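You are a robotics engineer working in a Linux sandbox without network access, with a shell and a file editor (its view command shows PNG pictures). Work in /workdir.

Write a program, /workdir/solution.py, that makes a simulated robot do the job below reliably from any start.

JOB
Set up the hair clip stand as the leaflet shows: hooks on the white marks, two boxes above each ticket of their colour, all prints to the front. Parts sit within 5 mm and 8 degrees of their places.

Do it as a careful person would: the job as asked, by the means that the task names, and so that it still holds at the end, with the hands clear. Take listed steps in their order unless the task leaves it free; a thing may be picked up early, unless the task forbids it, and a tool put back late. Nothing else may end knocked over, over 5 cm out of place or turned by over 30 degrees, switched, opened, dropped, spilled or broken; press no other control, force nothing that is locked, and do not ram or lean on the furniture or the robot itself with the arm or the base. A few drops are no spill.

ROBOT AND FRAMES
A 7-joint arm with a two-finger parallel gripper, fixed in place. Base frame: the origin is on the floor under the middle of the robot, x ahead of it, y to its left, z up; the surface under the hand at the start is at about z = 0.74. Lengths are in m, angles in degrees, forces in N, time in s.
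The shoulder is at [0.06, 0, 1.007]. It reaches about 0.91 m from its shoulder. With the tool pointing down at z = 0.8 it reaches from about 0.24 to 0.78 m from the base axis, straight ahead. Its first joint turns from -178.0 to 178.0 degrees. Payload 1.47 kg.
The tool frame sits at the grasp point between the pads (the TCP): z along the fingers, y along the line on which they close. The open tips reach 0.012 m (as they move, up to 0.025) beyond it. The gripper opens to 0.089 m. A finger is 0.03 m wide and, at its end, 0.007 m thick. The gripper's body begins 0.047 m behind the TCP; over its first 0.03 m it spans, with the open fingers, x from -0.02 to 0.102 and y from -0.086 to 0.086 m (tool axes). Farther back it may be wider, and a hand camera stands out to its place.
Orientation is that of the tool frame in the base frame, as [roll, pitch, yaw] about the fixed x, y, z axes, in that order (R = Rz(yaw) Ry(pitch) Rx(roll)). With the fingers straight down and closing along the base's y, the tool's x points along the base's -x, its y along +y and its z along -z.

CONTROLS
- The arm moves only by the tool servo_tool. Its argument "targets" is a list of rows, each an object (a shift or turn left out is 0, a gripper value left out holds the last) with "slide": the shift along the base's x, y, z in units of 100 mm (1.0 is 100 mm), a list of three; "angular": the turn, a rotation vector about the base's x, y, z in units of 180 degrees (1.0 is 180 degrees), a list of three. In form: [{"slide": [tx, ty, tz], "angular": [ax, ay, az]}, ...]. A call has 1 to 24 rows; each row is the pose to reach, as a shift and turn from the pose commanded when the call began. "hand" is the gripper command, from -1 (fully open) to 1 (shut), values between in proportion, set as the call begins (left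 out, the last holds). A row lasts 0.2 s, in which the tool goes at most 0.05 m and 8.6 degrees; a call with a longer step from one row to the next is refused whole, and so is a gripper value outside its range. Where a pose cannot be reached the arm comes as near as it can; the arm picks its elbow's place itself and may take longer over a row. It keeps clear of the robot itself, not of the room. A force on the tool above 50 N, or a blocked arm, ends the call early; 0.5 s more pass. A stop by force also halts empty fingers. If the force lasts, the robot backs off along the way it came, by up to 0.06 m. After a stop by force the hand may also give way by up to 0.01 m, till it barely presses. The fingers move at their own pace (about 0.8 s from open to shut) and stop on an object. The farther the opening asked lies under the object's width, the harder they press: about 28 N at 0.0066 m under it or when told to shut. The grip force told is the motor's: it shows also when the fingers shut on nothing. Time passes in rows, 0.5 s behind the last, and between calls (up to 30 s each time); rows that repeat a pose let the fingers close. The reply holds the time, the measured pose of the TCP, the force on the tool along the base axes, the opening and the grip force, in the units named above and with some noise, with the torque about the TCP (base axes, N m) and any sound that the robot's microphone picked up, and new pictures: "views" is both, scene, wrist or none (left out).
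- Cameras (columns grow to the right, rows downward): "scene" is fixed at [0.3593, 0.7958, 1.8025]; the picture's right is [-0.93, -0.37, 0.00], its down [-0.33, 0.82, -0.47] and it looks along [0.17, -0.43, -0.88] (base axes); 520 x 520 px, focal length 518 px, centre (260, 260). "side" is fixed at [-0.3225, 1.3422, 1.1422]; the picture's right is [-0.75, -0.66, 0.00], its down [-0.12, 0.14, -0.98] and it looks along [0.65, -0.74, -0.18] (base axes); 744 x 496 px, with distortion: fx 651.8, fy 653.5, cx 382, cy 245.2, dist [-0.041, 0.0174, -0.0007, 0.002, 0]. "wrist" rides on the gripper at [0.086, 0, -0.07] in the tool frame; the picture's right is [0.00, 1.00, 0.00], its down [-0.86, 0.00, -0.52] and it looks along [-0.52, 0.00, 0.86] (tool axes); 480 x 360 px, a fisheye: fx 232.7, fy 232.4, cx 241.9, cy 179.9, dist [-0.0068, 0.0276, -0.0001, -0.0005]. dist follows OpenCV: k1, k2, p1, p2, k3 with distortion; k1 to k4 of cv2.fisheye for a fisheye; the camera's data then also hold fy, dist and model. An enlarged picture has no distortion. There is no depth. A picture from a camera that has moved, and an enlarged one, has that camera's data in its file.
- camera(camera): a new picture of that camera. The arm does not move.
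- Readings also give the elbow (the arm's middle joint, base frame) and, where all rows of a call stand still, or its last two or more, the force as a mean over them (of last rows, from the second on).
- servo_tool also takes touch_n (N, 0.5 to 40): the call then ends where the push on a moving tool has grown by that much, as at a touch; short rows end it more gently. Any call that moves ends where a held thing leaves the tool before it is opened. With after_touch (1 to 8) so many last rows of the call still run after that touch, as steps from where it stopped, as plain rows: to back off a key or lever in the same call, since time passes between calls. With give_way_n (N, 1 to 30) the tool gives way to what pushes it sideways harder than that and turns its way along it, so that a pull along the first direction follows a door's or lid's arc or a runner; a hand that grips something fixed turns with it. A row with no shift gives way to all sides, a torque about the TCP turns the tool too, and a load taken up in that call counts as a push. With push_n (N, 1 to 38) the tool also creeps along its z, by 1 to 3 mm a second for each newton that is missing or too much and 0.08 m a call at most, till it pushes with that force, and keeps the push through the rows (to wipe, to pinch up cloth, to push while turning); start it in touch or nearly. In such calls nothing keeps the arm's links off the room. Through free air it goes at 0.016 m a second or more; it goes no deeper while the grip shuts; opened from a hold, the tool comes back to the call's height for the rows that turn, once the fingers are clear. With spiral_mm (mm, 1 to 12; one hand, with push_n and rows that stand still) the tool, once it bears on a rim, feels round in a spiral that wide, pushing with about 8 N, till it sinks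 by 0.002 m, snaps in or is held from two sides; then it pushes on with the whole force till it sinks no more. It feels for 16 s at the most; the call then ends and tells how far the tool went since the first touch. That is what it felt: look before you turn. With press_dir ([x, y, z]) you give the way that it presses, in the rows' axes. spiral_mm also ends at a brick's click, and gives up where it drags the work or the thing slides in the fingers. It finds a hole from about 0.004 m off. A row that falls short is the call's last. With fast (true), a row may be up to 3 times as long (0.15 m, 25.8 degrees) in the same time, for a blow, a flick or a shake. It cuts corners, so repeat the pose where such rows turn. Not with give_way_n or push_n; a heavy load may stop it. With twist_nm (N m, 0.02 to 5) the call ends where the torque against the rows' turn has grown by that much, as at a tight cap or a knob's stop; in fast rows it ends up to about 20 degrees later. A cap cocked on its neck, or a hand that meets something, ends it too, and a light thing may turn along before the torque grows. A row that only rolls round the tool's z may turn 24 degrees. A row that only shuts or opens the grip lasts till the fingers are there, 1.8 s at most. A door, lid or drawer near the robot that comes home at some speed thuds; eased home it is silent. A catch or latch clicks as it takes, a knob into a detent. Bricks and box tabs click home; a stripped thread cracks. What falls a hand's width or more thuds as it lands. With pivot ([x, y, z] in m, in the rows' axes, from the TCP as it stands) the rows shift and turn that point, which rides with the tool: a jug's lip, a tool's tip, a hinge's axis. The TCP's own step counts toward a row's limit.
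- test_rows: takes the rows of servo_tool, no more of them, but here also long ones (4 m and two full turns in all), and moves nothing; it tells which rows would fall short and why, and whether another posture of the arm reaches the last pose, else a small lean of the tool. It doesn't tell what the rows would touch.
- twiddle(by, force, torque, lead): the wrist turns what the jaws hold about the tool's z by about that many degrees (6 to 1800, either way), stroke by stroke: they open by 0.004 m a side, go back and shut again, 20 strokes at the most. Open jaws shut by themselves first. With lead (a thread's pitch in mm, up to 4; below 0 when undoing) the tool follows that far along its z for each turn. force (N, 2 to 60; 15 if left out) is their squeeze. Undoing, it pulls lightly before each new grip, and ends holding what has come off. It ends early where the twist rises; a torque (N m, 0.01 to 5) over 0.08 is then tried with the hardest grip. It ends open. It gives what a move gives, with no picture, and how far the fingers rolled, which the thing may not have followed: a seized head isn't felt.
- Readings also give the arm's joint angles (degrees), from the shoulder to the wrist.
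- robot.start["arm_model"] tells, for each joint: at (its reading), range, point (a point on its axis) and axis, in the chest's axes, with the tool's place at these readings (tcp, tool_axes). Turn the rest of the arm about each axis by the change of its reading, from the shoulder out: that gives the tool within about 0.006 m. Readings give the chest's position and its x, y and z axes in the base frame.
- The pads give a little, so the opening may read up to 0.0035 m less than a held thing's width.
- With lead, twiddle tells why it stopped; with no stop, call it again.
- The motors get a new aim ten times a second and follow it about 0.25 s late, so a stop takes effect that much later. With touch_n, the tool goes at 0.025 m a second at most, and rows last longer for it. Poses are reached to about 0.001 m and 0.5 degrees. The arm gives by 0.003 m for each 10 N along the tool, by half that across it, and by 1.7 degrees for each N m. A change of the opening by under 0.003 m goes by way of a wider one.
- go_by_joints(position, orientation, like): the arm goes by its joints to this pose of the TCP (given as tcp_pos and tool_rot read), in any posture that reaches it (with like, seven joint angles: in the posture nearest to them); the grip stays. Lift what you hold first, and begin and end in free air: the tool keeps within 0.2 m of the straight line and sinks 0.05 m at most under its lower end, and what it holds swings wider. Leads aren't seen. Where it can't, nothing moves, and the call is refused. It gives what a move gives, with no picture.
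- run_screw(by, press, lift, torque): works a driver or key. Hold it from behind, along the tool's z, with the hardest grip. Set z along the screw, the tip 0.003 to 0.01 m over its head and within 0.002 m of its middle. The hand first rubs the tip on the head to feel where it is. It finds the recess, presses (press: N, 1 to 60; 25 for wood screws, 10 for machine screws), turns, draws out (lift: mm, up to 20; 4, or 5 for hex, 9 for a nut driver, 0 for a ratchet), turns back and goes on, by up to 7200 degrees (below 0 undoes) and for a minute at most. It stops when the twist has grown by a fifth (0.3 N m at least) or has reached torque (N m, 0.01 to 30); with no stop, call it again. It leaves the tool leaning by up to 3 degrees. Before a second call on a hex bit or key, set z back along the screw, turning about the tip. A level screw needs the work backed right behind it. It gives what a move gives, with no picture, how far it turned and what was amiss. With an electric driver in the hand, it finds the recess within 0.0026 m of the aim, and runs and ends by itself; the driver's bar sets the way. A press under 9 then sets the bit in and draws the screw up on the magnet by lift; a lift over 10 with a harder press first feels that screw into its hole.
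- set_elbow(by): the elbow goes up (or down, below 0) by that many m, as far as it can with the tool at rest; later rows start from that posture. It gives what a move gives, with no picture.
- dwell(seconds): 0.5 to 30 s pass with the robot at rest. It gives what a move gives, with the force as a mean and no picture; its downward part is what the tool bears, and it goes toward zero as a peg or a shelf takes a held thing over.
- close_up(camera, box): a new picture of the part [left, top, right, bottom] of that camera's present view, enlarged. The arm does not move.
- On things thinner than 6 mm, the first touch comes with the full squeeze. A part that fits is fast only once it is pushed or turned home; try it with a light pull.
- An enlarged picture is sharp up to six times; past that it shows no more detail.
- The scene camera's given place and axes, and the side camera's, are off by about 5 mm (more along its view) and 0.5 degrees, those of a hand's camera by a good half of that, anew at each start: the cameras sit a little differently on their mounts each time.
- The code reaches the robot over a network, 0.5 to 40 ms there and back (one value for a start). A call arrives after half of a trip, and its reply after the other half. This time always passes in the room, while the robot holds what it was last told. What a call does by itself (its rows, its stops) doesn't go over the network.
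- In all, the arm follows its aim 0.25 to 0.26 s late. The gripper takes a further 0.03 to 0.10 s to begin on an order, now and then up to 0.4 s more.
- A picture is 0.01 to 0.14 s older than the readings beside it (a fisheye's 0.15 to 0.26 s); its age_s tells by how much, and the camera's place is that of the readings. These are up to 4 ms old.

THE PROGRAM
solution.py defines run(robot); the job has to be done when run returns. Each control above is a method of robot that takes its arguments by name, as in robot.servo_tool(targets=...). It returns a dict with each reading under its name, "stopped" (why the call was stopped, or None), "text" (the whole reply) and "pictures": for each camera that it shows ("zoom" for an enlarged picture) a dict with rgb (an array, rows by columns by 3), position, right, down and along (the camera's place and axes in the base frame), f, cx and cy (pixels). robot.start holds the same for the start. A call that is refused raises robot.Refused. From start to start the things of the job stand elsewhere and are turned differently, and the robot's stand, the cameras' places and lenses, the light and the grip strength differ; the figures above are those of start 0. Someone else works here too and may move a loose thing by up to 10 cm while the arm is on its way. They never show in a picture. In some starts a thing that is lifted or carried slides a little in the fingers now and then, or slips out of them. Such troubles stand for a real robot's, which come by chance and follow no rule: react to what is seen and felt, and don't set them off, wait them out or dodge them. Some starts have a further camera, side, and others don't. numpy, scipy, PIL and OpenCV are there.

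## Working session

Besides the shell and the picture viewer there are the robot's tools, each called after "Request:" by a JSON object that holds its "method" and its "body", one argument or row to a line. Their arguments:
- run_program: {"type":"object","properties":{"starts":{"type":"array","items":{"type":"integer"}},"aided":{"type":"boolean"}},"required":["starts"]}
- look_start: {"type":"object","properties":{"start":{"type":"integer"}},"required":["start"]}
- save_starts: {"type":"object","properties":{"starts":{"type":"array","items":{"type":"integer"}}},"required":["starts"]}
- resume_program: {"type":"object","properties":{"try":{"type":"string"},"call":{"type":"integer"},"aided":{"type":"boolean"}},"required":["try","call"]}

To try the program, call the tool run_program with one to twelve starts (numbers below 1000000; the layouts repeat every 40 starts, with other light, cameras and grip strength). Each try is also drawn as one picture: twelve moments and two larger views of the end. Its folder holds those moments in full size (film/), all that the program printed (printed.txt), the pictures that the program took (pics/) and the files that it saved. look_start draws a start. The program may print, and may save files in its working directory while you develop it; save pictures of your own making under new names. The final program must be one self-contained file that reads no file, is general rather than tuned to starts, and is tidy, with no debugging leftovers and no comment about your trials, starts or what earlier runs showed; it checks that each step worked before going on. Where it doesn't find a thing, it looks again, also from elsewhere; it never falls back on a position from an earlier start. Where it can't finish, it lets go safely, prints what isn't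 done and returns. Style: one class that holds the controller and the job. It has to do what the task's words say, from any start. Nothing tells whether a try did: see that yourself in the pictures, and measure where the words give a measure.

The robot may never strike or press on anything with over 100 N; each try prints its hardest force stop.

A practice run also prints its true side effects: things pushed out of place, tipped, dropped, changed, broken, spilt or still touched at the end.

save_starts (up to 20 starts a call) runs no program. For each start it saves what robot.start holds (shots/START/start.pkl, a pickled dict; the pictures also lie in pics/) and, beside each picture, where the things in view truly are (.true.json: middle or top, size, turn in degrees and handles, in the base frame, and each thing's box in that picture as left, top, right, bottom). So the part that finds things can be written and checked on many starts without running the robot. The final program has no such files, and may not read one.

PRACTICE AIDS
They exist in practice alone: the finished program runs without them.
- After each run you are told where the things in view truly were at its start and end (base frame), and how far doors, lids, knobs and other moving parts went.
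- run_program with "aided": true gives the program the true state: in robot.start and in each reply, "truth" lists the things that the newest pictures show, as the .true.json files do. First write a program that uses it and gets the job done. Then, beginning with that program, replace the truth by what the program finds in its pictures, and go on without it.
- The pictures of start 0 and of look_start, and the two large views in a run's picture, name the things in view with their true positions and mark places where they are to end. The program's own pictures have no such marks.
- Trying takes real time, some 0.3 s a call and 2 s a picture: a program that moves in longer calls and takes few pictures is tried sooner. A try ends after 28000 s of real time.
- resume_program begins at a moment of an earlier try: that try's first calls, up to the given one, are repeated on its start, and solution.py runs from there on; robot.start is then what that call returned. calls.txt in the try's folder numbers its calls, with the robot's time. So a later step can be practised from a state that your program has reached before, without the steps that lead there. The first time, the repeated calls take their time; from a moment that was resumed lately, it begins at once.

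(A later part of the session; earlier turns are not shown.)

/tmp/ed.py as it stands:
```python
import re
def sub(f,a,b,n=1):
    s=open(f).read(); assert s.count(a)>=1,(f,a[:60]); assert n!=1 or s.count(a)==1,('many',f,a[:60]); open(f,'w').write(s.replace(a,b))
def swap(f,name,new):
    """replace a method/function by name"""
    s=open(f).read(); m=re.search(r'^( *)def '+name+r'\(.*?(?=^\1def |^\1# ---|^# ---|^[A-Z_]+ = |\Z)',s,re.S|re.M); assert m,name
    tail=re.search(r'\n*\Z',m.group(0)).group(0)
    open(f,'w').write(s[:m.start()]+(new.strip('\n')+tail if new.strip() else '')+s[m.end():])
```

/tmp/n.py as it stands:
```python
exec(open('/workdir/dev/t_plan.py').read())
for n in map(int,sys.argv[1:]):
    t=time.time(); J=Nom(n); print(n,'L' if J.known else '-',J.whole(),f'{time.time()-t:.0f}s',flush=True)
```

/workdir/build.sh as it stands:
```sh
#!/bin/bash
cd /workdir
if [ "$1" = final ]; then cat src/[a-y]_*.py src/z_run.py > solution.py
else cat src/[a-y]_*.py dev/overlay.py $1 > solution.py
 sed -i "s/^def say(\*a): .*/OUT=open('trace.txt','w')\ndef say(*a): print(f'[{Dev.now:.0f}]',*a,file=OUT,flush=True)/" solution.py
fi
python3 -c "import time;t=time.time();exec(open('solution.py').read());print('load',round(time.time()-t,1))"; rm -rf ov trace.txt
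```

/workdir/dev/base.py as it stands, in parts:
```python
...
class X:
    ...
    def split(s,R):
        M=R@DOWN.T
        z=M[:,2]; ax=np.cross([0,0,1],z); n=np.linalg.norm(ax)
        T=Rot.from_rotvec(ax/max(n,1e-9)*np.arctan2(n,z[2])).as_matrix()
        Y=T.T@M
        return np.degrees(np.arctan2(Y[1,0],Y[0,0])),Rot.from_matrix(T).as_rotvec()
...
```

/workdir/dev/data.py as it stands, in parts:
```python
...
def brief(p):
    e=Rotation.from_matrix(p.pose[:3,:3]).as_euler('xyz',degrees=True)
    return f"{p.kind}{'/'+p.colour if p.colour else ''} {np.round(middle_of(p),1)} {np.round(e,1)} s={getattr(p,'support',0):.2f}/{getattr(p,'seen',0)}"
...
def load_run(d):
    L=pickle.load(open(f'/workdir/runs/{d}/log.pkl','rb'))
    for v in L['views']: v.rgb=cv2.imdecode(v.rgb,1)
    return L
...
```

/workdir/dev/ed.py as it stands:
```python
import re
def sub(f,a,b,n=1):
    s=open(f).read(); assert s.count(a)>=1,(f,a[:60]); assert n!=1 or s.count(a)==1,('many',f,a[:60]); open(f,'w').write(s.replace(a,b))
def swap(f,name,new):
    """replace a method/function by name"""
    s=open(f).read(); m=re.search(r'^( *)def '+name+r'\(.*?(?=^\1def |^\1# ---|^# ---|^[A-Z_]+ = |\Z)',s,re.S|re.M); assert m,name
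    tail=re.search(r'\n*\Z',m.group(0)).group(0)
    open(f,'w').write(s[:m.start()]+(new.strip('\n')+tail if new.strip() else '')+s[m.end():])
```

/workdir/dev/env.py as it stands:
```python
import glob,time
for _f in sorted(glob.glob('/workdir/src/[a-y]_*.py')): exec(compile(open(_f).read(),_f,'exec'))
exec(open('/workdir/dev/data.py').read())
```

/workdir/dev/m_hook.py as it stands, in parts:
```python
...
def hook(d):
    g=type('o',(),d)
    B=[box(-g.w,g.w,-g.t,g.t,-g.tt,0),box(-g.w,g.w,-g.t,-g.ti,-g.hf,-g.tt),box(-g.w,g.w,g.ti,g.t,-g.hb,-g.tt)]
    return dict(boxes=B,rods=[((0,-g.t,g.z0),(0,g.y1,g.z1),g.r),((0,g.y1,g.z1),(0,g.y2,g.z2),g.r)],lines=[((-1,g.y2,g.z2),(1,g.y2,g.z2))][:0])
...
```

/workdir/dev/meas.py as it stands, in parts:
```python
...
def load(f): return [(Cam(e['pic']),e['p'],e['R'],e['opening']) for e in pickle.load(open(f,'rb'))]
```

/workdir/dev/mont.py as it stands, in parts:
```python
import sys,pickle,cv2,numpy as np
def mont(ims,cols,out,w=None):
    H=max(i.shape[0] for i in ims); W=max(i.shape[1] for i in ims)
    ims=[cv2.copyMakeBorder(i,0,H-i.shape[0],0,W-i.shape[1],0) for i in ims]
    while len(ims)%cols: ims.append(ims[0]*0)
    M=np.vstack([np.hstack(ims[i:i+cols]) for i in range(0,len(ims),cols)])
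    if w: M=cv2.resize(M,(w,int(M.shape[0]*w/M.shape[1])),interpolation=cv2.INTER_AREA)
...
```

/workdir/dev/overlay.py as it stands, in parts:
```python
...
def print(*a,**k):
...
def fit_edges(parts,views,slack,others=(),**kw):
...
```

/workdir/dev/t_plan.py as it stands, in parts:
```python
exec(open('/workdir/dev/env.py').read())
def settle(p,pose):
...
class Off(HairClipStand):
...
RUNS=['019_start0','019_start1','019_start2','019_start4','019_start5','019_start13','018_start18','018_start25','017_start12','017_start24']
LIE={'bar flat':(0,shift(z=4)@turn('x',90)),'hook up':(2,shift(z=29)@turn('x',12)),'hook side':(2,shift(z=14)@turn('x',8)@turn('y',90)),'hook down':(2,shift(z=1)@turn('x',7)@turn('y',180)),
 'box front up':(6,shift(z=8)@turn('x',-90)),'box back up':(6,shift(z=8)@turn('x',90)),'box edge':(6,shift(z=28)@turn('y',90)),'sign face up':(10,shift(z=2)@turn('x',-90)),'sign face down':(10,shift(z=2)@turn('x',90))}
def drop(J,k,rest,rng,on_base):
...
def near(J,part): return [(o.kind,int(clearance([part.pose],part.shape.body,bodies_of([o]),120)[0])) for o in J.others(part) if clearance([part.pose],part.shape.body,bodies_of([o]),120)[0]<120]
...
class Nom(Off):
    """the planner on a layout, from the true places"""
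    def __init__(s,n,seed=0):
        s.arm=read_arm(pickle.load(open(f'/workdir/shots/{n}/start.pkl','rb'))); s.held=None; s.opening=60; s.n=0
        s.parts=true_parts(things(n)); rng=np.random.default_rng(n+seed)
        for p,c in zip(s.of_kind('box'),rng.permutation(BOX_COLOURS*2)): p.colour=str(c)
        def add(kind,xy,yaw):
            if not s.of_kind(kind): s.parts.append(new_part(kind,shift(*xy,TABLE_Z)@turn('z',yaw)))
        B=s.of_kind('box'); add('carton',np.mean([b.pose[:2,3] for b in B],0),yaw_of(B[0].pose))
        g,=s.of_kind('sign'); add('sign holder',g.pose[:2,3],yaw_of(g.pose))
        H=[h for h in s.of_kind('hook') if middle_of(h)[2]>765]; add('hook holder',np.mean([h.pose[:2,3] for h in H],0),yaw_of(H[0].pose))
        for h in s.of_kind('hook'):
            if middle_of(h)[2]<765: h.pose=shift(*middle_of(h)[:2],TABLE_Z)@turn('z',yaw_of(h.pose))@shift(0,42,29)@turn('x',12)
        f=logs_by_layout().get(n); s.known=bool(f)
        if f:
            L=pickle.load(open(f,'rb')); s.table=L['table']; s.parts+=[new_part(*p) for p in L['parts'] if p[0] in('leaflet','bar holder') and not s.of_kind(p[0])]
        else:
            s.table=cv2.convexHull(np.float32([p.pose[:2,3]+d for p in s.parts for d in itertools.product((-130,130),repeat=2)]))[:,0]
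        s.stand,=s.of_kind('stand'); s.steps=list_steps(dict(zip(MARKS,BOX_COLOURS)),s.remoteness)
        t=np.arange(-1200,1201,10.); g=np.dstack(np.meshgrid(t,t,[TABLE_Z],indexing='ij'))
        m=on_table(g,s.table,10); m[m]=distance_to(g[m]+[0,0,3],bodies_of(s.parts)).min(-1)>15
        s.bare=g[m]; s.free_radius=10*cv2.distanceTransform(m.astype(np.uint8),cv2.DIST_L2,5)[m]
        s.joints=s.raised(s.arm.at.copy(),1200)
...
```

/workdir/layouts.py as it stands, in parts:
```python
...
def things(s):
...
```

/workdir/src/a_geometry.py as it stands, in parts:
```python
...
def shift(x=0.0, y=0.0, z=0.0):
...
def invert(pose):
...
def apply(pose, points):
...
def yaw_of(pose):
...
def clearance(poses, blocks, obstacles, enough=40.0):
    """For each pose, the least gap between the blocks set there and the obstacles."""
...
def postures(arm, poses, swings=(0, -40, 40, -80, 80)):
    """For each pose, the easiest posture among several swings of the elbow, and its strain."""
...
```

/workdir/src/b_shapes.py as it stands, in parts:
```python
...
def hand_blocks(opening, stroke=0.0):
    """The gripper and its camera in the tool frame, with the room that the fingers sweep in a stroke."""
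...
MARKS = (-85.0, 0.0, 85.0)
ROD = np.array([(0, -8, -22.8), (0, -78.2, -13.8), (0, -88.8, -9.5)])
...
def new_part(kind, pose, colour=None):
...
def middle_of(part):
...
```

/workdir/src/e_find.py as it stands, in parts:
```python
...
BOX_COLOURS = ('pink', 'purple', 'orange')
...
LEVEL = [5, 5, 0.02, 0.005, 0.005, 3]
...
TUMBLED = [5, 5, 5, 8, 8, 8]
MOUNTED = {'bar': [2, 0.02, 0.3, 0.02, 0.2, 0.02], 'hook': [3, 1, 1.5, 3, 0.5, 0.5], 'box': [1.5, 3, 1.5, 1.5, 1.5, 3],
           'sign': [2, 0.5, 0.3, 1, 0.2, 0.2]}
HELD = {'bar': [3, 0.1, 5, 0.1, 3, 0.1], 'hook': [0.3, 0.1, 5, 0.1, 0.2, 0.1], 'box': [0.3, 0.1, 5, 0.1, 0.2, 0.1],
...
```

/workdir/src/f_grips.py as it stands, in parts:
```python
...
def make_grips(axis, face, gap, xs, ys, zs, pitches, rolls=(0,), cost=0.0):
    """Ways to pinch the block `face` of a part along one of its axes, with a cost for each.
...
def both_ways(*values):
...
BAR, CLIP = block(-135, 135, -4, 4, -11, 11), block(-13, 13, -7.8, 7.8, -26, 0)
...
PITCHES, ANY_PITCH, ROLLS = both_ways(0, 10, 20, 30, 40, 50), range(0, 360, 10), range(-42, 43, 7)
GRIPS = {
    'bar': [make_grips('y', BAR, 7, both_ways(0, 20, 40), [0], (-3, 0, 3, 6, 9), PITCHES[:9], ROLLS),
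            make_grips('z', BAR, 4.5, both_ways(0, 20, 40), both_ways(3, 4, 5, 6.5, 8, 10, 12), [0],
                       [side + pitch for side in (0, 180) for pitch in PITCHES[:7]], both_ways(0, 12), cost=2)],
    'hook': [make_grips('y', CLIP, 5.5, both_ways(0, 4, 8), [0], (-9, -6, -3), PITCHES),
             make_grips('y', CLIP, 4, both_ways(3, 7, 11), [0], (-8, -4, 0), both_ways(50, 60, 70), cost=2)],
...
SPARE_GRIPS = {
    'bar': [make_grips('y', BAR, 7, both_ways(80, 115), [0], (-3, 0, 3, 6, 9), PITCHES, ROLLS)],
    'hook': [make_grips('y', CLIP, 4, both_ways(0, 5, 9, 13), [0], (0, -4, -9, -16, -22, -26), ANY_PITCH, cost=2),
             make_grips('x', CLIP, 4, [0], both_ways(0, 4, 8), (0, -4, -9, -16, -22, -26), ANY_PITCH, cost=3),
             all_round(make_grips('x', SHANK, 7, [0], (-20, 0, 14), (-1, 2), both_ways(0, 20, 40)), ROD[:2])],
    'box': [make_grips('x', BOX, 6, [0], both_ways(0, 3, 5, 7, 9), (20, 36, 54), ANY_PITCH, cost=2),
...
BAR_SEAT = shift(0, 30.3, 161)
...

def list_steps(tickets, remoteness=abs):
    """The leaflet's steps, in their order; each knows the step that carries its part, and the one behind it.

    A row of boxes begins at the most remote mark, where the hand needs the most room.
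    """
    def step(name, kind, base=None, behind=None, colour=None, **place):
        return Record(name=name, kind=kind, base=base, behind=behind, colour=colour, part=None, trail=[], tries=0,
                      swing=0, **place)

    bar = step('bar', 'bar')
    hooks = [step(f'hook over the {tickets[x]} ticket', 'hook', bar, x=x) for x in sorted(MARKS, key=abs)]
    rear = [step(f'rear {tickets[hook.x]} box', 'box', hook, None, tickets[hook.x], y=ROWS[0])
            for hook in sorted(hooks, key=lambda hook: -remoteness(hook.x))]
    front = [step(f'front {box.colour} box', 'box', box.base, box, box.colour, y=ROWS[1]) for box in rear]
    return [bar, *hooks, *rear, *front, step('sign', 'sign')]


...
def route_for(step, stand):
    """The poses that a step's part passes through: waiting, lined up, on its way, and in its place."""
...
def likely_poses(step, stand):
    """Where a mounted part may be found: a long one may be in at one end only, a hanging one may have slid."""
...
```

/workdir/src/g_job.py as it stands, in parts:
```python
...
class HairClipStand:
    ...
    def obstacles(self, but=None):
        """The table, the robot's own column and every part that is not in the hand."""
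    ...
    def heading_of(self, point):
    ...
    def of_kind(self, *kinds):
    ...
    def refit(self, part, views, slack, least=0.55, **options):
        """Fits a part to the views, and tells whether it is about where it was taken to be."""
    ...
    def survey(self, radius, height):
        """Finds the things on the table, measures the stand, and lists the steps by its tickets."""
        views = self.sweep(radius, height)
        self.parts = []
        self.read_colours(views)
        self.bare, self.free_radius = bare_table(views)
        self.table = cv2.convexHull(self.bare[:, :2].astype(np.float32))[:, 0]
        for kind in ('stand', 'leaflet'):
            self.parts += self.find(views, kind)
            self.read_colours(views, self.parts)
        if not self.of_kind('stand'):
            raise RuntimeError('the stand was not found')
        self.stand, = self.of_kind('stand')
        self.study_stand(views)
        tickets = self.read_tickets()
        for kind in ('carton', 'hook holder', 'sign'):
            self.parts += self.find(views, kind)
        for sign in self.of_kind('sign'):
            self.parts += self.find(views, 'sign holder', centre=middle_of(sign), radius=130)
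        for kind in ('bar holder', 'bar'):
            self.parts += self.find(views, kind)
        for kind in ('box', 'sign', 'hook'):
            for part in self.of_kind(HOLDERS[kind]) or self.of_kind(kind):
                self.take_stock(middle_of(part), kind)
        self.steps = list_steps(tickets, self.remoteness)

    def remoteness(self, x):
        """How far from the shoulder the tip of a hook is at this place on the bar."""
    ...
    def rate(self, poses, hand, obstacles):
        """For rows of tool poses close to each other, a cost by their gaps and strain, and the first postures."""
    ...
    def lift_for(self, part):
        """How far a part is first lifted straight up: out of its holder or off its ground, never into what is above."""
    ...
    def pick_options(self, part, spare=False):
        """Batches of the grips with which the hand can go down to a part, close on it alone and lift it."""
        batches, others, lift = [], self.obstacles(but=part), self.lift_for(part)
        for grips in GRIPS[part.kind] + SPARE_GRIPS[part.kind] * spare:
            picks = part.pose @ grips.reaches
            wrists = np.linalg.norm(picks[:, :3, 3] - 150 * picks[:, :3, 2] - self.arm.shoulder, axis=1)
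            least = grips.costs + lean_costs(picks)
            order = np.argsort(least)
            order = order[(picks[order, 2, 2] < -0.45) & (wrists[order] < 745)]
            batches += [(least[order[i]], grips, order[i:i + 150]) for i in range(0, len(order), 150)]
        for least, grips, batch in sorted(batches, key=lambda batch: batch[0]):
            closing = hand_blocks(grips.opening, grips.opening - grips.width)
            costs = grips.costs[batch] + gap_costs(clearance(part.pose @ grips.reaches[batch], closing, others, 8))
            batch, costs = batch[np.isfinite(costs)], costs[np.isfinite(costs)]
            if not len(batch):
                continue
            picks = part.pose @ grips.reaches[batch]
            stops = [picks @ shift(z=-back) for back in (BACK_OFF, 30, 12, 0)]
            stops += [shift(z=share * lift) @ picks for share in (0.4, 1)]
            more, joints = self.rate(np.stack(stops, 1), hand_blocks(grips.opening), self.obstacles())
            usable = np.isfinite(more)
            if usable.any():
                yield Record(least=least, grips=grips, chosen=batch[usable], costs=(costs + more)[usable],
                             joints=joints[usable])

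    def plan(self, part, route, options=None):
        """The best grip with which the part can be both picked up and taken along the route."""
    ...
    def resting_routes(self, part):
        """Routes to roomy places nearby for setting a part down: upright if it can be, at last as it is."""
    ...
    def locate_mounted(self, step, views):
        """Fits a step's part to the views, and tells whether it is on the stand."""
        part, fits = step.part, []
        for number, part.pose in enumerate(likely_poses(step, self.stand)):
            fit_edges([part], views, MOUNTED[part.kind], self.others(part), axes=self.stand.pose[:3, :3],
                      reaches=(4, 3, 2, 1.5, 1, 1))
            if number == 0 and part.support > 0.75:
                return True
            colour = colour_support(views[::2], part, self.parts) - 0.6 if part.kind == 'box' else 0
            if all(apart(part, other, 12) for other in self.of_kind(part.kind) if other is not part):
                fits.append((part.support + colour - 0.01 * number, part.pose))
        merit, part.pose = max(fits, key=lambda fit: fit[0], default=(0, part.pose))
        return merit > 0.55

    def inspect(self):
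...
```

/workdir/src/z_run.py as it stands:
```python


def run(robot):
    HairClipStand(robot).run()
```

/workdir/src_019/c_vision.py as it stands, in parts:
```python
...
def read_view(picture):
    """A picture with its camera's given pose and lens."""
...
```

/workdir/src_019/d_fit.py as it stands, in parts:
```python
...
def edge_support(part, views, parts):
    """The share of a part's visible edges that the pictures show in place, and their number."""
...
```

View /workdir/v/a.png

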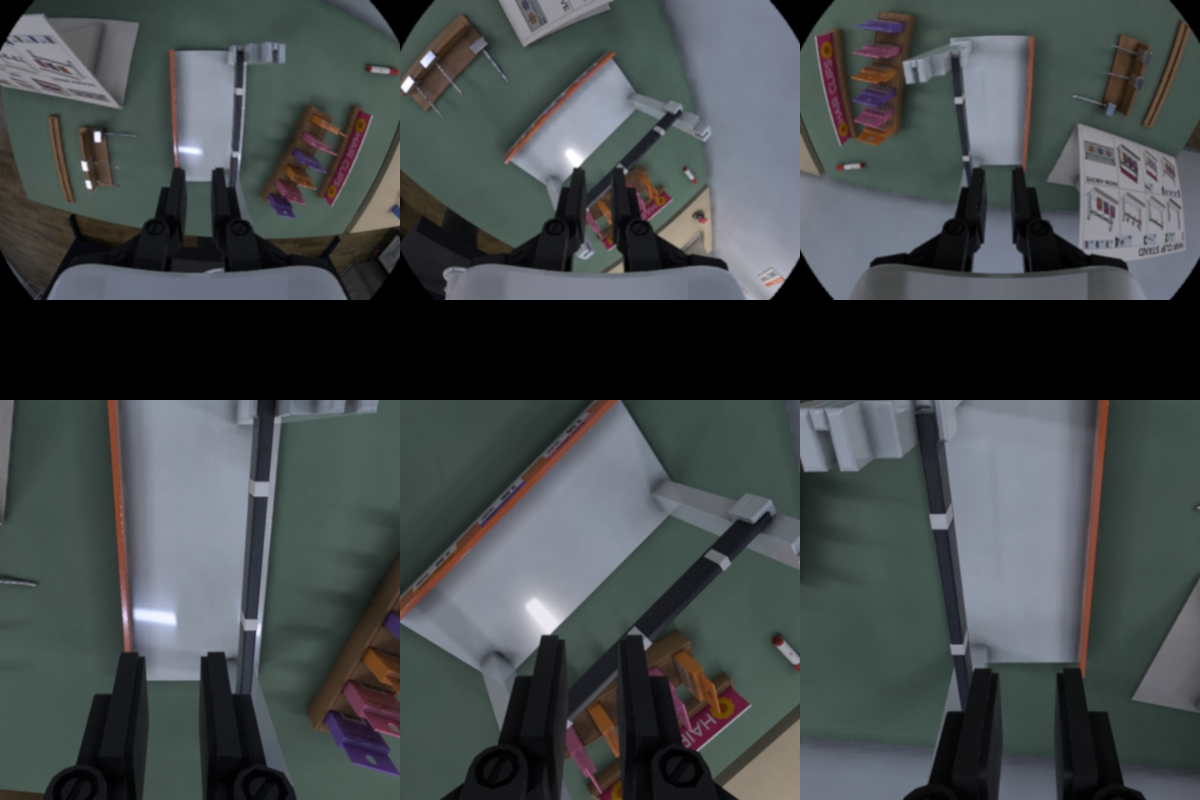

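```bash
cd /workdir; cat >> dev/data.py <<'E'
def pic_view(d,name,mount,opening=16):
    """a view from a run's saved picture"""
    j=json.load(open(f'/workdir/runs/{d}/pics/{name}.json')); j['rgb']=cv2.imread(f'/workdir/runs/{d}/pics/{name}.png')[:,:,::-1].copy()
    v=read_view(j); v.camera=v.given@mount; v.opening=opening; return v
E
cat runs/022_start9/pics/085_wrist.json | head -c 600; cat > /tmp/a.py <<'E'
exec(open('/workdir/dev/env.py').read())
L=load_run('023_start9'); v0=L['views'][25]; cot=invert(v0.tool)@v0.given
V=[pic_view('022_start9',n,L['mount']) for n in '085_wrist 086_zoom 088_wrist 089_zoom 093_wrist 094_zoom'.split()]
for a,b in zip(V[::2],V[1::2]): a.tool=b.tool=a.given@invert(cot)
for views in (V,L['views'][25:31]):
  stand=new_part(*[p for p in L['parts'] if p[0]=='stand'][0]); fit_edges([stand],views,LEVEL); print(brief(stand))
  st=list_steps(dict(zip(MARKS,BOX_COLOURS)))[0]; bar=st.part=new_part('bar',np.eye(4))
  for bar.pose in likely_poses(st,stand):
    fit_edges([bar],views,MOUNTED['bar'],[stand],axes=stand.pose[:3,:3],reaches=(4,3,2,1.5,1,1)); print(brief(bar),np.round(apply(invert(stand.pose),bar.pose[:3,3]),1),[round(edge_support(bar,[v],[bar,stand])[0],2) for v in views])
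  bar.pose=likely_poses(st,stand)[0]
  fit_edges([bar],views,[2,2,2,1,1,1],[stand],axes=stand.pose[:3,:3],reaches=(4,3,2,1.5,1,1)); print('free',brief(bar),np.round(apply(invert(stand.pose),bar.pose[:3,3]),1))
E
python3 /tmp/a.py
```

```text
{"position": [0.7838, 0.1733, 1.1457], "right": [0.1403, -0.9901, 0.0037], "down": [-0.9051, -0.1267, 0.4059], "along": [-0.4014, -0.0602, -0.9139], "f": 232.7, "cx": 241.9, "cy": 179.9, "fy": 232.4, "dist": [-0.0068, 0.0276, -0.0001, -0.0005], "model": "fisheye", "age_s": 0.192}stand [674.  137.7 850.3] [   0.     0.1 -172. ] s=0.73/1871
bar [678.8 107.8 901.1] [   0.    -0.1 -172. ] s=0.53/830 [ -0.7  30.3 160.6] [np.float64(0.51), np.float64(0.41), np.float64(0.64), np.float64(0.43), np.float64(0.71), np.float64(0.46)]
bar [678.9 107.8 910.3] [   0.     4.3 -172. ] s=0.32/834 [ -0.8  30.3 169.8] [np.float64(0.43), np.float64(0.24), np.float64(0.17), np.float64(0.17), np.float64(0.45), np.float64(0.45)]
bar [678.4 107.8 910.5] [   0.    -4.7 -172. ] s=0.33/875 [ -0.3  30.3 170. ] [np.float64(0.48), np.float64(0.37), np.float64(0.37), np.float64(0.28), np.float64(0.26), np.float64(0.21)]
free bar [678.5 108.4 902.7] [   2.2   -0.3 -172. ] s=0.72/825 [ -0.5  29.6 162.1]
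stand [674.1 137.6 850.3] [   0.     0.1 -171.9] s=0.70/1859
bar [678.5 107.7 902. ] [   0.    -0.1 -172. ] s=0.62/824 [ -0.3  30.3 161.4] [np.float64(0.62), np.float64(0.66), np.float64(0.63), np.float64(0.45), np.float64(0.65), np.float64(0.73)]
bar [678.4 107.7 910.5] [   0.     4.2 -171.9] s=0.38/835 [ -0.2  30.3 170. ] [np.float64(0.44), np.float64(0.6), np.float64(0.25), np.float64(0.21), np.float64(0.53), np.float64(0.28)]
bar [678.6 107.7 910.6] [   0.    -4.5 -171.9] s=0.36/877 [ -0.4  30.3 170. ] [np.float64(0.3), np.float64(0.21), np.float64(0.38), np.float64(0.29), np.float64(0.48), np.float64(0.52)]
free bar [678.5 107.4 902.1] [   2.1   -0.4 -172. ] s=0.74/823 [ -0.3  30.6 161.6]
```

```bash
cd /workdir; sed -i 's/\[2,2,2,1,1,1\]/[2,0.02,0.8,2,0.2,0.02]/' /tmp/a.py; python3 /tmp/a.py | grep free; cat /tmp/o1 /tmp/o2
```

```text
free bar [678.8 107.8 901.4] [   3.6   -0.  -172. ] s=0.66/818 [ -0.7  30.3 160.9]
free bar [678.4 107.6 902.6] [   2.1   -0.1 -171.9] s=0.73/820 [ -0.3  30.3 162.1]
9 L [1.1] [4.2] [5.1] [4.8] [1.5]s8 [3.1] [2.8] [2.4]s8 [3.2] [3.1] [0.4] 47s
26 - [0.7] [4.8] [4.8] [4.8] [2.0]s-12 [3.2] [3.8] [4.2]s-8 [3.4] [3.5] [2.8] 65s
```

```bash
cd /workdir; python3 - <<'E'
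exec(open('dev/ed.py').read())
sub('src/e_find.py',"MOUNTED = {'bar': [2, 0.02, 0.3, 0.02, 0.2, 0.02], 'hook': [3, 1, 1.5, 3, 0.5, 0.5], 'box': [1.5, 3, 1.5, 1.5, 1.5, 3],\n           'sign': [2, 0.5, 0.3, 1, 0.2, 0.2]}",
"PLAY = [2, 2, 2, 2, 1, 1]\nMOUNTED = {'bar': [2, 0.02, 0.8, 2, 0.2, 0.02], 'hook': [3, 1, 1.5, 3, 0.5, 0.5],\n           'box': [1.5, 3, 1.5, 1.5, 1.5, 3], 'sign': [2, 0.5, 0.3, 1, 0.2, 0.2]}")
sub('src/g_job.py',"        return merit > 0.55\n","        return merit > 0.55 or (part.kind != 'box' and self.refit(part, views, PLAY, 0.64, axes=self.stand.pose[:3, :3]))\n")
E
grep -B9 "slipped" runs/0{19,20,23}*/trace.txt | grep -v "print\|way margin\|trim" | cut -c1-170 | grep "grip\|slipped\|fit\|stopped" | sed 's/runs.//;s/.trace.txt//' | tail -40; for s in 6 8; do python3 - $s <<'E'
import sys,re
print(open(f'/workdir/runs/022_start{sys.argv[1]}/printed.txt').read()[:300])
E
done
```

```text
020_start25-[85]   fit bar [159.6 529.1 755.7] [  -0.     0.1 -139.5] s=0.83/299 d [-0.5  1.   0. ] [-0.  -0.   0.3] v [19, 20] ERR [0.1 1.1 0.7] y40 t0
020_start25-[90]   grip 8.0 F [1.1, 0.9, -0.3]
020_start25:[96] PRINT the bar slipped out of the fingers
020_start25-[159]   grip 21.7 F [-0.7, 0.8, 0.5]
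020_start25-[168]   stopped: stopped in row 11: the held thing left the tool; t [0.5, 0.7, -0.1] at [0.5804, 0.2412, 1.0658] call 89
020_start25:[168] PRINT the bar slipped out of the fingers
020_start5-[448]   stopped: stopped in row 6: the force on the tool changed by [0.6, 0.8, 0.1] at [0.4833, 0.3363, 0.884] call 311
020_start5-[452]   stopped: stopped in row 6: the force on the tool changed by [0.1, 1.4, -0.6] at [0.4846, 0.3367, 0.8834] call 314
020_start5-[456]   stopped: the held thing left the tool; the commanded pose i [0.9, 0.9, 0.4] at [0.4738, 0.4102, 0.9018] call 317
020_start5:[456] PRINT the box slipped out of the fingers
020_start5-[552]   fit box/purple [488.5 489.8 791.6] [ 0.2 -0.5 90.1] s=0.92/316 d [-0.1 -0.1  0. ] [-0.  -0.  -0.7] v [125, 126] ERR [-0.2  0.5  1.6] y91
020_start5-[558]   grip 54.9 F [0.1, -0.2, 0.7]
020_start5-[563]   stopped: the held thing left the tool; the commanded pose i [0.0, -0.4, 0.9] at [0.4774, 0.3825, 1.0104] call 377
020_start5:[563] PRINT the box slipped out of the fingers
the bar is not where it was
the hook slipped out of the fingers

the hook slipped out of the fingers
```

```bash
sleep 570; cat /tmp/o1 /tmp/o2
```

```text
9 L [1.1] [4.2] [5.1] [4.8] [1.5]s8 [3.1] [2.8] [2.4]s8 [3.2] [3.1] [0.4] 47s
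25 L [1.9] [4.8] [4.8] [4.8] [2.3] [3.4] [3.2] [1.9] [4.1] [3.2] [1.5] 44s
36 - [0.7] [5.5] [5.8] [5.6] [2.9] [2.8] [3.1] [3.5] [3.2] [3.2] [0.4] 47s
1 L [4.2] [3.5] [4.8] [4.8] [1.3] [3.1] [3.1] [1.3] [3.2] [3.5] [0.4] 38s
3 - [2.7] [4.8] [4.8] FAIL there is no way to grip the ho[] [1.3] [3.1] [3.1] [1.3] [3.2] [3.2] [0.4] 28s
5 L [9.3] [4.8] [4.8] [5.7] [1.0] [2.8] [3.3] [1.2] [2.9] [3.6] [0.5] 31s
7 - [1.5] [4.8] [4.8] [6.6] [1.3] [2.8] [2.8] [1.2] [3.1] [3.2] [0.9] 32s
11 L [10.4] [4.8] [4.8] [5.1] [1.3] [3.1] [3.0] [1.3] [3.6] [3.2] [0.4] 25s
13 L [3.0] [5.0] [5.4] [5.2] [1.0] [3.0] [3.3] [2.1] [3.2] [4.5] [0.4] 34s
15 L [1.7] [4.8] [4.8] [4.8] [1.0] [2.8] [3.5] [1.5] [3.1] [3.1] [0.4] 35s
17 - [5.9] [3.9] [4.8] [4.8] [1.0] [2.8] [2.8] [1.2] [2.9] [2.9] [0.4] 31s
19 - [9.5] [4.8] [4.8] [4.8] [1.3] [3.0] [3.5] [1.3] [3.0] [3.7] [0.4] 29s
21 - FAIL there is no way to grip the bar [] [3.6] [4.8] [4.8] [1.9] [4.8] [5.1] [2.1] [4.8] [5.7] [0.4] 36s
23 - [4.5] [4.8] [4.8] [4.8] [1.0] [2.9] [2.9] [1.6] [3.1] [3.4] [0.4] 26s
27 - [15.9] [3.8] [4.8] [4.8] [1.0] [3.2] [2.8] [1.2] [2.9] [2.9] [0.4] 32s
29 - [1.1] [4.8] [4.8] [4.8] [1.0] [2.8] [3.3] [1.9] [2.9] [3.8] [0.4] 34s
31 - [3.5] [4.5] [4.8] [5.5] [1.2] [3.5] [3.0] [1.3] [3.2] [3.2] [0.4] 26s
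33 - [5.9] [4.8] [4.8] [4.8] [1.0] [2.9] [3.2] [1.0] [4.1] [6.5] [0.4] 30s
35 - [4.8] [4.8] [4.8] [4.8] [1.3] [2.9] [3.1] [1.3] [3.2] [3.5] [0.4] 34s
37 - [22.2, 1.1] [3.9] [4.8] [7.0] [1.9] [4.6] [4.5] [2.1] [5.1, 3.2]m0.37 [4.7] [0.4] 48s
26 - [0.7] [4.8] [4.8] [4.8] [2.0]s-12 [3.2] [3.8] [4.2]s-8 [3.4] [3.5] [2.8] 65s
18 L [22.3, 1.1] [4.8] [4.8] [6.3] [3.1]s4 [3.1] [3.6] [6.5] [3.2] [3.4] [0.4] 70s
0 L [3.6] [3.6] [4.8] [4.8] [1.0] [3.2] [2.8] [1.5] [3.3] [2.9] [0.4] 41s
2 L [1.1] [4.8] [4.8] [6.3] [1.9] [2.2] [4.4] [2.0] [2.7] [4.8] [0.4] 46s
4 L [11.0] [4.7] [4.8] [5.2] [1.3] [3.1] [3.1] [2.1] [3.2] [3.2] [0.4] 32s
6 - [7.6] [4.8] [4.8] [6.3] [1.0] [2.8] [3.3] [1.5] [3.2] [3.2] [0.4] 34s
8 - [6.5] [4.8] [4.8] [4.8] [1.0] [2.9] [3.3] [1.0] [2.9] [3.4] [0.4] 29s
10 L [1.3] [4.8] [4.8] [4.8] [3.6] [4.8] [4.5] [4.2] [5.1] [3.9, 2.9] [0.4] 43s
12 L [1.3] [4.8] [4.8] [6.3] [1.0] [3.0] [3.7] [1.5] [3.1] [3.9] [0.4] 32s
14 - [14.8] [4.8] [4.8] [4.8] [1.0] [3.6] [4.0] [1.5] [4.0] [4.1] [0.4] 35s
16 - [10.1] [4.8] [4.8] [6.5] [1.3] [3.1] [3.5] [1.5] [3.5] [3.9] [0.4] 28s
20 - [1.3] [4.8] [4.8] [6.3] [1.0] [2.9] [3.0] [1.3] [4.1] [3.8] [0.4] 26s
22 - [1.1] [4.8] [4.8] [4.8] [1.0] [2.9] [2.8] [1.2] [2.9] [3.2] [0.4] 32s
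24 L [2.7] [4.8] [4.8] [4.8] [1.3] [3.1] [3.1] [1.5] [3.2] [3.3] [0.4] 33s
28 - FAIL there is no way to grip the bar [] [4.8] [4.8] [4.8] [1.0] [2.8] [2.8] [1.3] [3.6] [3.6] [1.8] 33s
30 - [1.9] [4.8] [4.8] [4.8] [1.3] [3.6] [3.7] [1.6] [3.9] [3.9] [0.4] 44s
32 - [1.5] [4.8] [6.3] [8.6, 3.6] [1.0] [3.5] [3.7] [1.6] [3.9] [4.3] [0.4] 33s
34 - [1.1] [4.8] [4.8] [10.4, 3.5] [1.0] [3.0] [3.3] [1.4] [3.8] [3.4] [0.4] 32s
```

```bash
cd /workdir; tail -1 /tmp/o1; tail -1 /tmp/o2; python3 - <<'E'
exec(open('dev/ed.py').read())
f='src/f_grips.py'
sub(f,"def list_steps(tickets, remoteness=abs):","def list_steps(tickets, remote=()):")
sub(f,"A row of boxes begins at the most remote mark, where","A row of boxes begins at the remote marks, where")
sub(f,"key=lambda hook: -remoteness(hook.x))","key=lambda hook: hook.x not in remote)")
f='src/g_job.py'
sub(f,"list_steps(tickets, self.remoteness)","list_steps(tickets, self.remote_marks())")
swap(f,'remoteness','''
    def remote_marks(self):
        """The marks at which the tip of a hook is all but out of the arm's reach."""
        tips = apply(self.stand.pose @ BAR_SEAT, ROD[-1] + np.outer(MARKS, [1, 0, 0]))
        return np.compress(np.linalg.norm((tips - self.arm.shoulder)[:, :2], axis=1) > 685, MARKS)
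''')
sub('dev/t_plan.py',"s.remoteness","s.remote_marks()")
E
cat > /tmp/a.py <<'E'
exec(open('/workdir/dev/t_plan.py').read())
for n in (4,5,6,8,11,14,16,18,19,21,27,28,31,33,35,37,38):
    J=Nom(n); b,=J.of_kind('bar'); d=(middle_of(b)-J.arm.shoulder)
    ends=np.linalg.norm((apply(b.pose,[[-135,0,0],[135,0,0]])-J.arm.shoulder)[:,:2],axis=1)
    print(n,np.round(middle_of(b)),'r',round(np.linalg.norm(d[:2])),'rel yaw',round((yaw_of(b.pose)-J.heading_of(middle_of(b))+90)%180-90),np.round(ends),[x['size'] for x in things(n) if x['name']=='hook bar'][0], J.remote_marks())
E
python3 /tmp/a.py
```

```text
39 - [0.7] [4.8] [4.8] [4.8] [1.0] [2.8] [2.8] [1.3] [3.5] [3.4] [0.4] 28s
38 - [5.5] [3.5] [4.8] [4.9] [1.3] [3.1] [4.7] [1.3] [3.2] [6.6] [0.4] 29s
4 [432. 725. 751.] r 815 rel yaw -83 [842. 809.] [0.27, 0.008, 0.022] []
5 [370. 740. 751.] r 802 rel yaw -60 [877. 745.] [0.27, 0.008, 0.022] []
6 [430. 710. 751.] r 801 rel yaw -54 [731. 886.] [0.27, 0.008, 0.022] []
8 [437. 687. 751.] r 784 rel yaw -61 [729. 857.] [0.27, 0.008, 0.022] []
11 [406. 749. 751.] r 825 rel yaw -43 [928. 733.] [0.27, 0.008, 0.022] []
14 [493. 722. 751.] r 842 rel yaw -51 [764. 933.] [0.27, 0.008, 0.022] []
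16 [515. 671. 755.] r 811 rel yaw -70 [775. 867.] [0.27, 0.008, 0.022] []
18 [921.  31. 751.] r 862 rel yaw -69 [823. 919.] [0.27, 0.008, 0.022] [-85.]
19 [540. 649. 751.] r 807 rel yaw -60 [884. 748.] [0.27, 0.008, 0.022] []
21 [517. 704. 751.] r 839 rel yaw -84 [864. 836.] [0.27, 0.008, 0.022] []
27 [442. 744. 751.] r 836 rel yaw -59 [775. 914.] [0.27, 0.008, 0.022] []
28 [455. 762. 751.] r 858 rel yaw -77 [837. 899.] [0.27, 0.008, 0.022] []
31 [440. 701. 751.] r 797 rel yaw -37 [693. 909.] [0.27, 0.008, 0.022] []
33 [431. 697. 755.] r 790 rel yaw -58 [727. 869.] [0.27, 0.008, 0.022] []
35 [540. 668. 751.] r 822 rel yaw -33 [714. 938.] [0.27, 0.008, 0.022] []
37 [ 787. -470.  751.] r 866 rel yaw -68 [825. 925.] [0.27, 0.008, 0.022] []
38 [380. 692. 755.] r 762 rel yaw -74 [737. 810.] [0.27, 0.008, 0.022] []
```

```bash
cd /workdir; cat >> dev/t_plan.py <<'E'
def why(J,part,spare=True):
    """how many grips pass each test"""
    lift=J.lift_for(part)
    for g in GRIPS[part.kind]+SPARE_GRIPS[part.kind]*spare:
        P=part.pose@g.reaches; n=[len(P)]
        P=P[(P[:,2,2]<-0.45)]; n.append(len(P))
        P=P[np.linalg.norm(P[:,:3,3]-150*P[:,:3,2]-J.arm.shoulder,axis=1)<745]; n.append(len(P))
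        if len(P): P=P[np.isfinite(postures(J.arm,P)[1])]
        n.append(('ik',len(P)))
        if len(P): P=P[clearance(P,hand_blocks(g.opening,g.opening-g.width),J.obstacles(but=part),8)>1.2]
        n.append(('others',len(P)))
        if len(P): P=P[clearance(P,hand_blocks(g.opening),J.obstacles(),8)>1.2]
        n.append(('self',len(P)))
        for name,f in [(b,lambda P,b=b:P@shift(z=-b)) for b in (12,30,60)]+[('lift',lambda P:shift(z=lift)@P)]:
            if len(P): P=P[clearance(f(P),hand_blocks(g.opening),J.obstacles(),8)>1.2]
            n.append((name,len(P)))
        if len(P): n.append(('rate',int(np.isfinite(J.rate(np.stack([P@shift(z=-60),P,shift(z=lift)@P],1),hand_blocks(g.opening),J.obstacles())[0]).sum())))
        print('  ',part.kind,g.width,*[x if isinstance(x,int) else f'{x[0]}:{x[1]}' for x in n])
E
cat > /tmp/a.py <<'E'
exec(open('/workdir/dev/t_plan.py').read())
for n in (21,28,18,14):
    J=Nom(n); b,=J.of_kind('bar'); print(n); why(J,b)
    r=J.plan(b,route_for(J.steps[0],J.stand)); print(r and r.cost, len(list(itertools.islice(J.resting_routes(b),100))))
for name in ('hook side','box back up'):
  for i,d in enumerate(RUNS[:3]):
    k,rest=LIE[name]; rng=np.random.default_rng(i); J=Off(d,k); st=drop(J,k,rest,rng,True); p=[p for p in J.parts if p.astray][0]
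    print(name,d,np.round(apply(invert(J.stand.pose),middle_of(p))),round(yaw_of(invert(J.stand.pose)@p.pose))); why(J,p)
E
python3 /tmp/a.py
```

```text
21
   bar 8.0 5850 5850 180 ik:180 others:26 self:0 12:0 30:0 60:0 lift:0
   bar 22.0 4860 0 0 ik:0 others:0 self:0 12:0 30:0 60:0 lift:0
   bar 8.0 5720 5720 94 ik:94 others:12 self:0 12:0 30:0 60:0 lift:0
None 34
28
   bar 8.0 5850 5850 2 ik:2 others:2 self:0 12:0 30:0 60:0 lift:0
   bar 22.0 4860 0 0 ik:0 others:0 self:0 12:0 30:0 60:0 lift:0
   bar 8.0 5720 5720 70 ik:70 others:10 self:0 12:0 30:0 60:0 lift:0
None 34
18
   bar 8.0 5850 5850 30 ik:30 others:2 self:0 12:0 30:0 60:0 lift:0
   bar 22.0 4860 0 0 ik:0 others:0 self:0 12:0 30:0 60:0 lift:0
   bar 8.0 5720 5720 162 ik:162 others:18 self:4 12:4 30:4 60:4 lift:4 rate:4
None 10
14
   bar 8.0 5850 5850 376 ik:376 others:23 self:5 12:5 30:5 60:5 lift:5 rate:5
   bar 22.0 4860 0 0 ik:0 others:0 self:0 12:0 30:0 60:0 lift:0
   bar 8.0 5720 5720 738 ik:738 others:121 self:93 12:93 30:93 60:93 lift:93 rate:93
14.811082725883717 10
hook side 019_start0 [-71.  41.  18.] -75
   hook 15.6 330 90 0 ik:0 others:0 self:0 12:0 30:0 60:0 lift:0
   hook 15.6 212 106 72 ik:0 others:0 self:0 12:0 30:0 60:0 lift:0
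   hook 15.6 2976 1072 846 ik:678 others:0 self:0 12:0 30:0 60:0 lift:0
   hook 26.0 2112 0 0 ik:0 others:0 self:0 12:0 30:0 60:0 lift:0
   hook 3.5 1440 480 396 ik:306 others:0 self:0 12:0 30:0 60:0 lift:0
hook side 019_start1 [-104.   29.   18.] -76
   hook 15.6 330 90 90 ik:90 others:0 self:0 12:0 30:0 60:0 lift:0
   hook 15.6 212 106 106 ik:106 others:0 self:0 12:0 30:0 60:0 lift:0
   hook 15.6 2976 1072 1072 ik:1072 others:0 self:0 12:0 30:0 60:0 lift:0
   hook 26.0 2112 0 0 ik:0 others:0 self:0 12:0 30:0 60:0 lift:0
   hook 3.5 1440 480 452 ik:337 others:0 self:0 12:0 30:0 60:0 lift:0
hook side 019_start2 [-40.  47.  18.] -100
   hook 15.6 330 90 90 ik:90 others:0 self:0 12:0 30:0 60:0 lift:0
   hook 15.6 212 106 106 ik:106 others:0 self:0 12:0 30:0 60:0 lift:0
   hook 15.6 2976 1072 1072 ik:1072 others:0 self:0 12:0 30:0 60:0 lift:0
   hook 26.0 2112 0 0 ik:0 others:0 self:0 12:0 30:0 60:0 lift:0
   hook 3.5 1440 480 480 ik:472 others:0 self:0 12:0 30:0 60:0 lift:0
box back up 019_start0 [23. 27. 18.] -164
   box 56.0 776 208 208 ik:208 others:6 self:6 12:6 30:6 60:6 lift:4 rate:4
   box 56.0 256 128 128 ik:128 others:2 self:2 12:2 30:2 60:2 lift:0
   box 56.0 1944 702 702 ik:702 others:1 self:1 12:1 30:1 60:1 lift:0
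   box 16.0 1080 0 0 ik:0 others:0 self:0 12:0 30:0 60:0 lift:0
box back up 019_start1 [ 3. 50. 18.] 52
   box 56.0 776 208 208 ik:208 others:0 self:0 12:0 30:0 60:0 lift:0
   box 56.0 256 128 128 ik:128 others:0 self:0 12:0 30:0 60:0 lift:0
   box 56.0 1944 702 684 ik:522 others:0 self:0 12:0 30:0 60:0 lift:0
   box 16.0 1080 0 0 ik:0 others:0 self:0 12:0 30:0 60:0 lift:0
box back up 019_start2 [-52. -19.  18.] -67
   box 56.0 776 208 208 ik:138 others:0 self:0 12:0 30:0 60:0 lift:0
   box 56.0 256 128 128 ik:128 others:0 self:0 12:0 30:0 60:0 lift:0
   box 56.0 1944 702 702 ik:670 others:0 self:0 12:0 30:0 60:0 lift:0
   box 16.0 1080 0 0 ik:0 others:0 self:0 12:0 30:0 60:0 lift:0
```

```bash
cd /workdir; cat > /tmp/a.py <<'E'
exec(open('/workdir/dev/t_plan.py').read())
Js={n:Nom(n) for n in (21,28,18,37)}
for gap in (7,9,11):
  for roll in (28,35,42,49):
    row=[]
    for n,J in Js.items():
      b,=J.of_kind('bar'); best=[]
      for z in (0,2,4,6,8,10):
        g=make_grips('y',BAR,gap,both_ways(0,40,80,115,128),[0],(z,),both_ways(0,10,20,30,40,50),both_ways(roll))
        if not len(g.holds): continue
        P=b.pose@g.reaches
        P=P[np.linalg.norm(P[:,:3,3]-150*P[:,:3,2]-J.arm.shoulder,axis=1)<750]
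        if len(P): P=P[clearance(P,hand_blocks(g.opening,g.opening-g.width),J.obstacles(but=b),8)>1.2]
        if len(P): P=P[clearance(P,hand_blocks(g.opening),J.obstacles(),8)>1.2]
        if len(P): P=P[np.isfinite(J.rate(np.stack([P@shift(z=-60),P,shift(z=30)@P],1),hand_blocks(g.opening),J.obstacles())[0])]
        best.append(len(P))
      row.append(f'{n}:{best}')
    print(gap,roll,*row,flush=True)
E
python3 /tmp/a.py
```

```text
7 28 21:[0, 0, 0, 0, 0, 0] 28:[0, 0, 0, 0, 0, 0] 18:[0, 0, 0, 0, 2, 2] 37:[0, 0, 0, 0, 0, 2]
7 35 21:[0, 0, 0, 8, 8, 8] 28:[0, 0, 0, 2, 2, 4] 18:[0, 0, 0, 4, 4, 4] 37:[0, 0, 0, 4, 4, 4]
7 42 21:[0, 0, 0, 0, 0, 0] 28:[0, 0, 0, 0, 0, 0] 18:[0, 0, 0, 0, 0, 0] 37:[0, 0, 0, 0, 0, 0]
7 49 21:[0, 0, 0, 0, 0, 0] 28:[0, 0, 0, 0, 0, 0] 18:[0, 0, 0, 0, 0, 0] 37:[0, 0, 0, 0, 0, 0]
9 28 21:[0, 0, 0, 0, 0, 0] 28:[0, 0, 0, 0, 0, 0] 18:[0, 0, 0, 0, 2, 6] 37:[0, 0, 0, 0, 0, 4]
9 35 21:[0, 0, 0, 0, 8, 22] 28:[0, 0, 0, 0, 2, 8] 18:[0, 0, 0, 0, 4, 12] 37:[0, 0, 0, 0, 4, 10]
9 42 21:[0, 0, 0, 0, 0, 12] 28:[0, 0, 0, 0, 0, 8] 18:[0, 0, 0, 0, 0, 6] 37:[0, 0, 0, 0, 0, 6]
9 49 21:[0, 0, 0, 0, 0, 0] 28:[0, 0, 0, 0, 0, 0] 18:[0, 0, 0, 0, 0, 0] 37:[0, 0, 0, 0, 0, 0]
11 28 21:[0, 0, 0, 0, 0, 0] 28:[0, 0, 0, 0, 0, 0] 18:[0, 0, 0, 0, 0, 2] 37:[0, 0, 0, 0, 0, 2]
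11 35 21:[0, 0, 0, 0, 0, 8] 28:[0, 0, 0, 0, 0, 4] 18:[0, 0, 0, 0, 0, 4] 37:[0, 0, 0, 0, 0, 4]
11 42 21:[0, 0, 0, 0, 0, 12] 28:[0, 0, 0, 0, 0, 8] 18:[0, 0, 0, 0, 0, 6] 37:[0, 0, 0, 0, 0, 6]
11 49 21:[0, 0, 0, 0, 0, 0] 28:[0, 0, 0, 0, 0, 0] 18:[0, 0, 0, 0, 0, 0] 37:[0, 0, 0, 0, 0, 0]
```

```bash
cd /workdir; python3 - <<'E'
exec(open('dev/ed.py').read())
sub('src/g_job.py',"(wrists[order] < 745)","(wrists[order] < 750)")
sub('src/f_grips.py',"""    'bar': [make_grips('y', BAR, 7, both_ways(80, 115), [0], (-3, 0, 3, 6, 9), PITCHES, ROLLS)],
""","""    'bar': [make_grips('y', BAR, 7, both_ways(80, 115), [0], (-3, 0, 3, 6, 9), PITCHES, ROLLS),
            make_grips('y', BAR, 8.5, both_ways(0, 40, 80, 115), [0], (6, 8, 10), PITCHES, both_ways(31, 35, 38, 41))],
""")
E
cat > /tmp/a.py <<'E'
exec(open('/workdir/dev/t_plan.py').read())
name='hook side'
for i,d in enumerate(RUNS[:1]):
    k,rest=LIE[name]; rng=np.random.default_rng(i); J=Off(d,k); st=drop(J,k,rest,rng,True); p=[p for p in J.parts if p.astray][0]
    S=invert(J.stand.pose); print(np.round(S@p.pose,2)); print(near(J,p)); print([(o.kind,np.round(apply(S,middle_of(o)))) for o in J.parts])
    g=SPARE_GRIPS['hook'][0]; P=p.pose@g.reaches; P=P[P[:,2,2]<-0.45]
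    H=hand_blocks(g.opening,g.opening-g.width); ob=J.obstacles(but=p)
    for j in range(len(ob[0])):
        c=clearance(P,H,(ob[0][j:j+1],ob[1][j:j+1]),8)
        if (c<1.2).any(): print(np.round(apply(S,ob[0][j,:3,3])),ob[1][j],(c<1.2).sum(),len(P))
E
python3 /tmp/a.py
```

```text
[[  0.04   0.26  -0.97 -74.76]
 [ -0.13  -0.96  -0.26  -1.33]
 [ -0.99   0.14   0.    24.  ]
 [  0.     0.     0.     1.  ]]
[('stand', 0), ('leaflet', 104), ('bar', 114), ('hook', 111)]
[('stand', array([ -0.,  -0., 110.])), ('leaflet', array([-244., -252.,    7.])), ('sign', array([123., 495.,  33.])), ('sign holder', array([124., 495.,   9.])), ('bar holder', array([  28., -346.,    4.])), ('bar', array([  0.,  30., 161.])), ('carton', array([140., 350.,  15.])), ('box', array([204., 333.,  53.])), ('box', array([ 76., 367.,  56.])), ('box', array([118., 356.,  54.])), ('box', array([246., 321.,  53.])), ('box', array([161., 345.,  54.])), ('box', array([ 33., 379.,  55.])), ('hook holder', array([  99., -222.,   23.])), ('hook', array([ -0., -10., 162.])), ('hook', array([-71.,  41.,  18.])), ('hook', array([ 194., -188.,   14.]))]
[605. 185. -52.] [1500. 1500.   50.] 368 1072
[-0.  3.  5.] [150.   72.5   5. ] 672 1072
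[ -0. -73.  18.] [150.     2.5   17.85] 24 1072
[-133.   50.  105.] [10.35 15.45 95.  ] 544 1072
[133.  50. 105.] [10.35 15.45 95.  ] 61 1072
[-133.   49.  210.] [10.35  3.2   9.75] 228 1072
[-133.   62.  210.] [10.35  3.95  9.75] 214 1072
[-140.   55.  210.] [3.3  2.6  9.75] 150 1072
[-133.   28.  146.] [10.35  7.2   3.85] 588 1072
[-133.   23.  159.] [10.35  2.7   9.  ] 523 1072
[-140.   30.  159.] [3.3 4.5 9. ] 359 1072
[-244. -252.    7.] [220.  15.   2.] 90 1072
[-306. -239.   29.] [230.   86.   23.5] 254 1072
[-316. -237.   52.] [230.   75.5  47. ] 294 1072
[-327. -235.   76.] [230.   65.   70.5] 254 1072
[-337. -233.   99.] [230.   54.5  94. ] 163 1072
[-347. -230.  123.] [230.   44.  117.5] 40 1072
[  0.  30. 161.] [ 4.  4. 11.] 583 1072
[-42.  30. 161.] [38.5  4.  11. ] 858 1072
[ 42.  30. 161.] [38.5  4.  11. ] 588 1072
[-85.  30. 161.] [ 4.  4. 11.] 700 1072
[ 85.  30. 161.] [ 4.  4. 11.] 198 1072
[-112.   30.  161.] [23.  4. 11.] 744 1072
[112.  30. 161.] [23.  4. 11.] 136 1072
[ -0.  30. 174.] [13.   7.8  2. ] 518 1072
[ -0.  24. 160.] [13.   1.8 12.1] 633 1072
[ -0.  36. 161.] [13.   1.8 11.1] 615 1072
[  0.  12. 155.] [ 2. 10.  3.] 459 1072
[ -0. -14. 158.] [ 2.   16.    3.75] 324 1072
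```

```bash
cd /workdir; export OMP_NUM_THREADS=1 OPENBLAS_NUM_THREADS=1; (python3 /tmp/n.py 21 18 > /tmp/o1 2>&1 & python3 /tmp/n.py 28 37 > /tmp/o2 2>&1; wait); cat /tmp/o1 /tmp/o2; ./build.sh
```

```text
21 - [16.0] [3.6] [4.8] [4.8] [2.8] [5.1] [3.7] [3.6] [5.7] [3.7] [0.4] 41s
18 L [18.6, 1.1] [4.8] [4.8] [6.3] [3.1]s4 [3.1] [3.6] [6.5] [3.2] [3.4] [0.4] 67s
28 - [21.4, 1.1] [4.8] [4.8] [4.8] [1.0] [2.8] [3.4] [1.0] [3.6] [3.4] [1.8] 38s
37 - [20.7, 1.1] [3.9] [4.8] [7.0] [2.6] [4.5] [3.9] [5.1, 1.2] [4.7] [4.2]m0.55 [0.4] 45s
load 1.3
```

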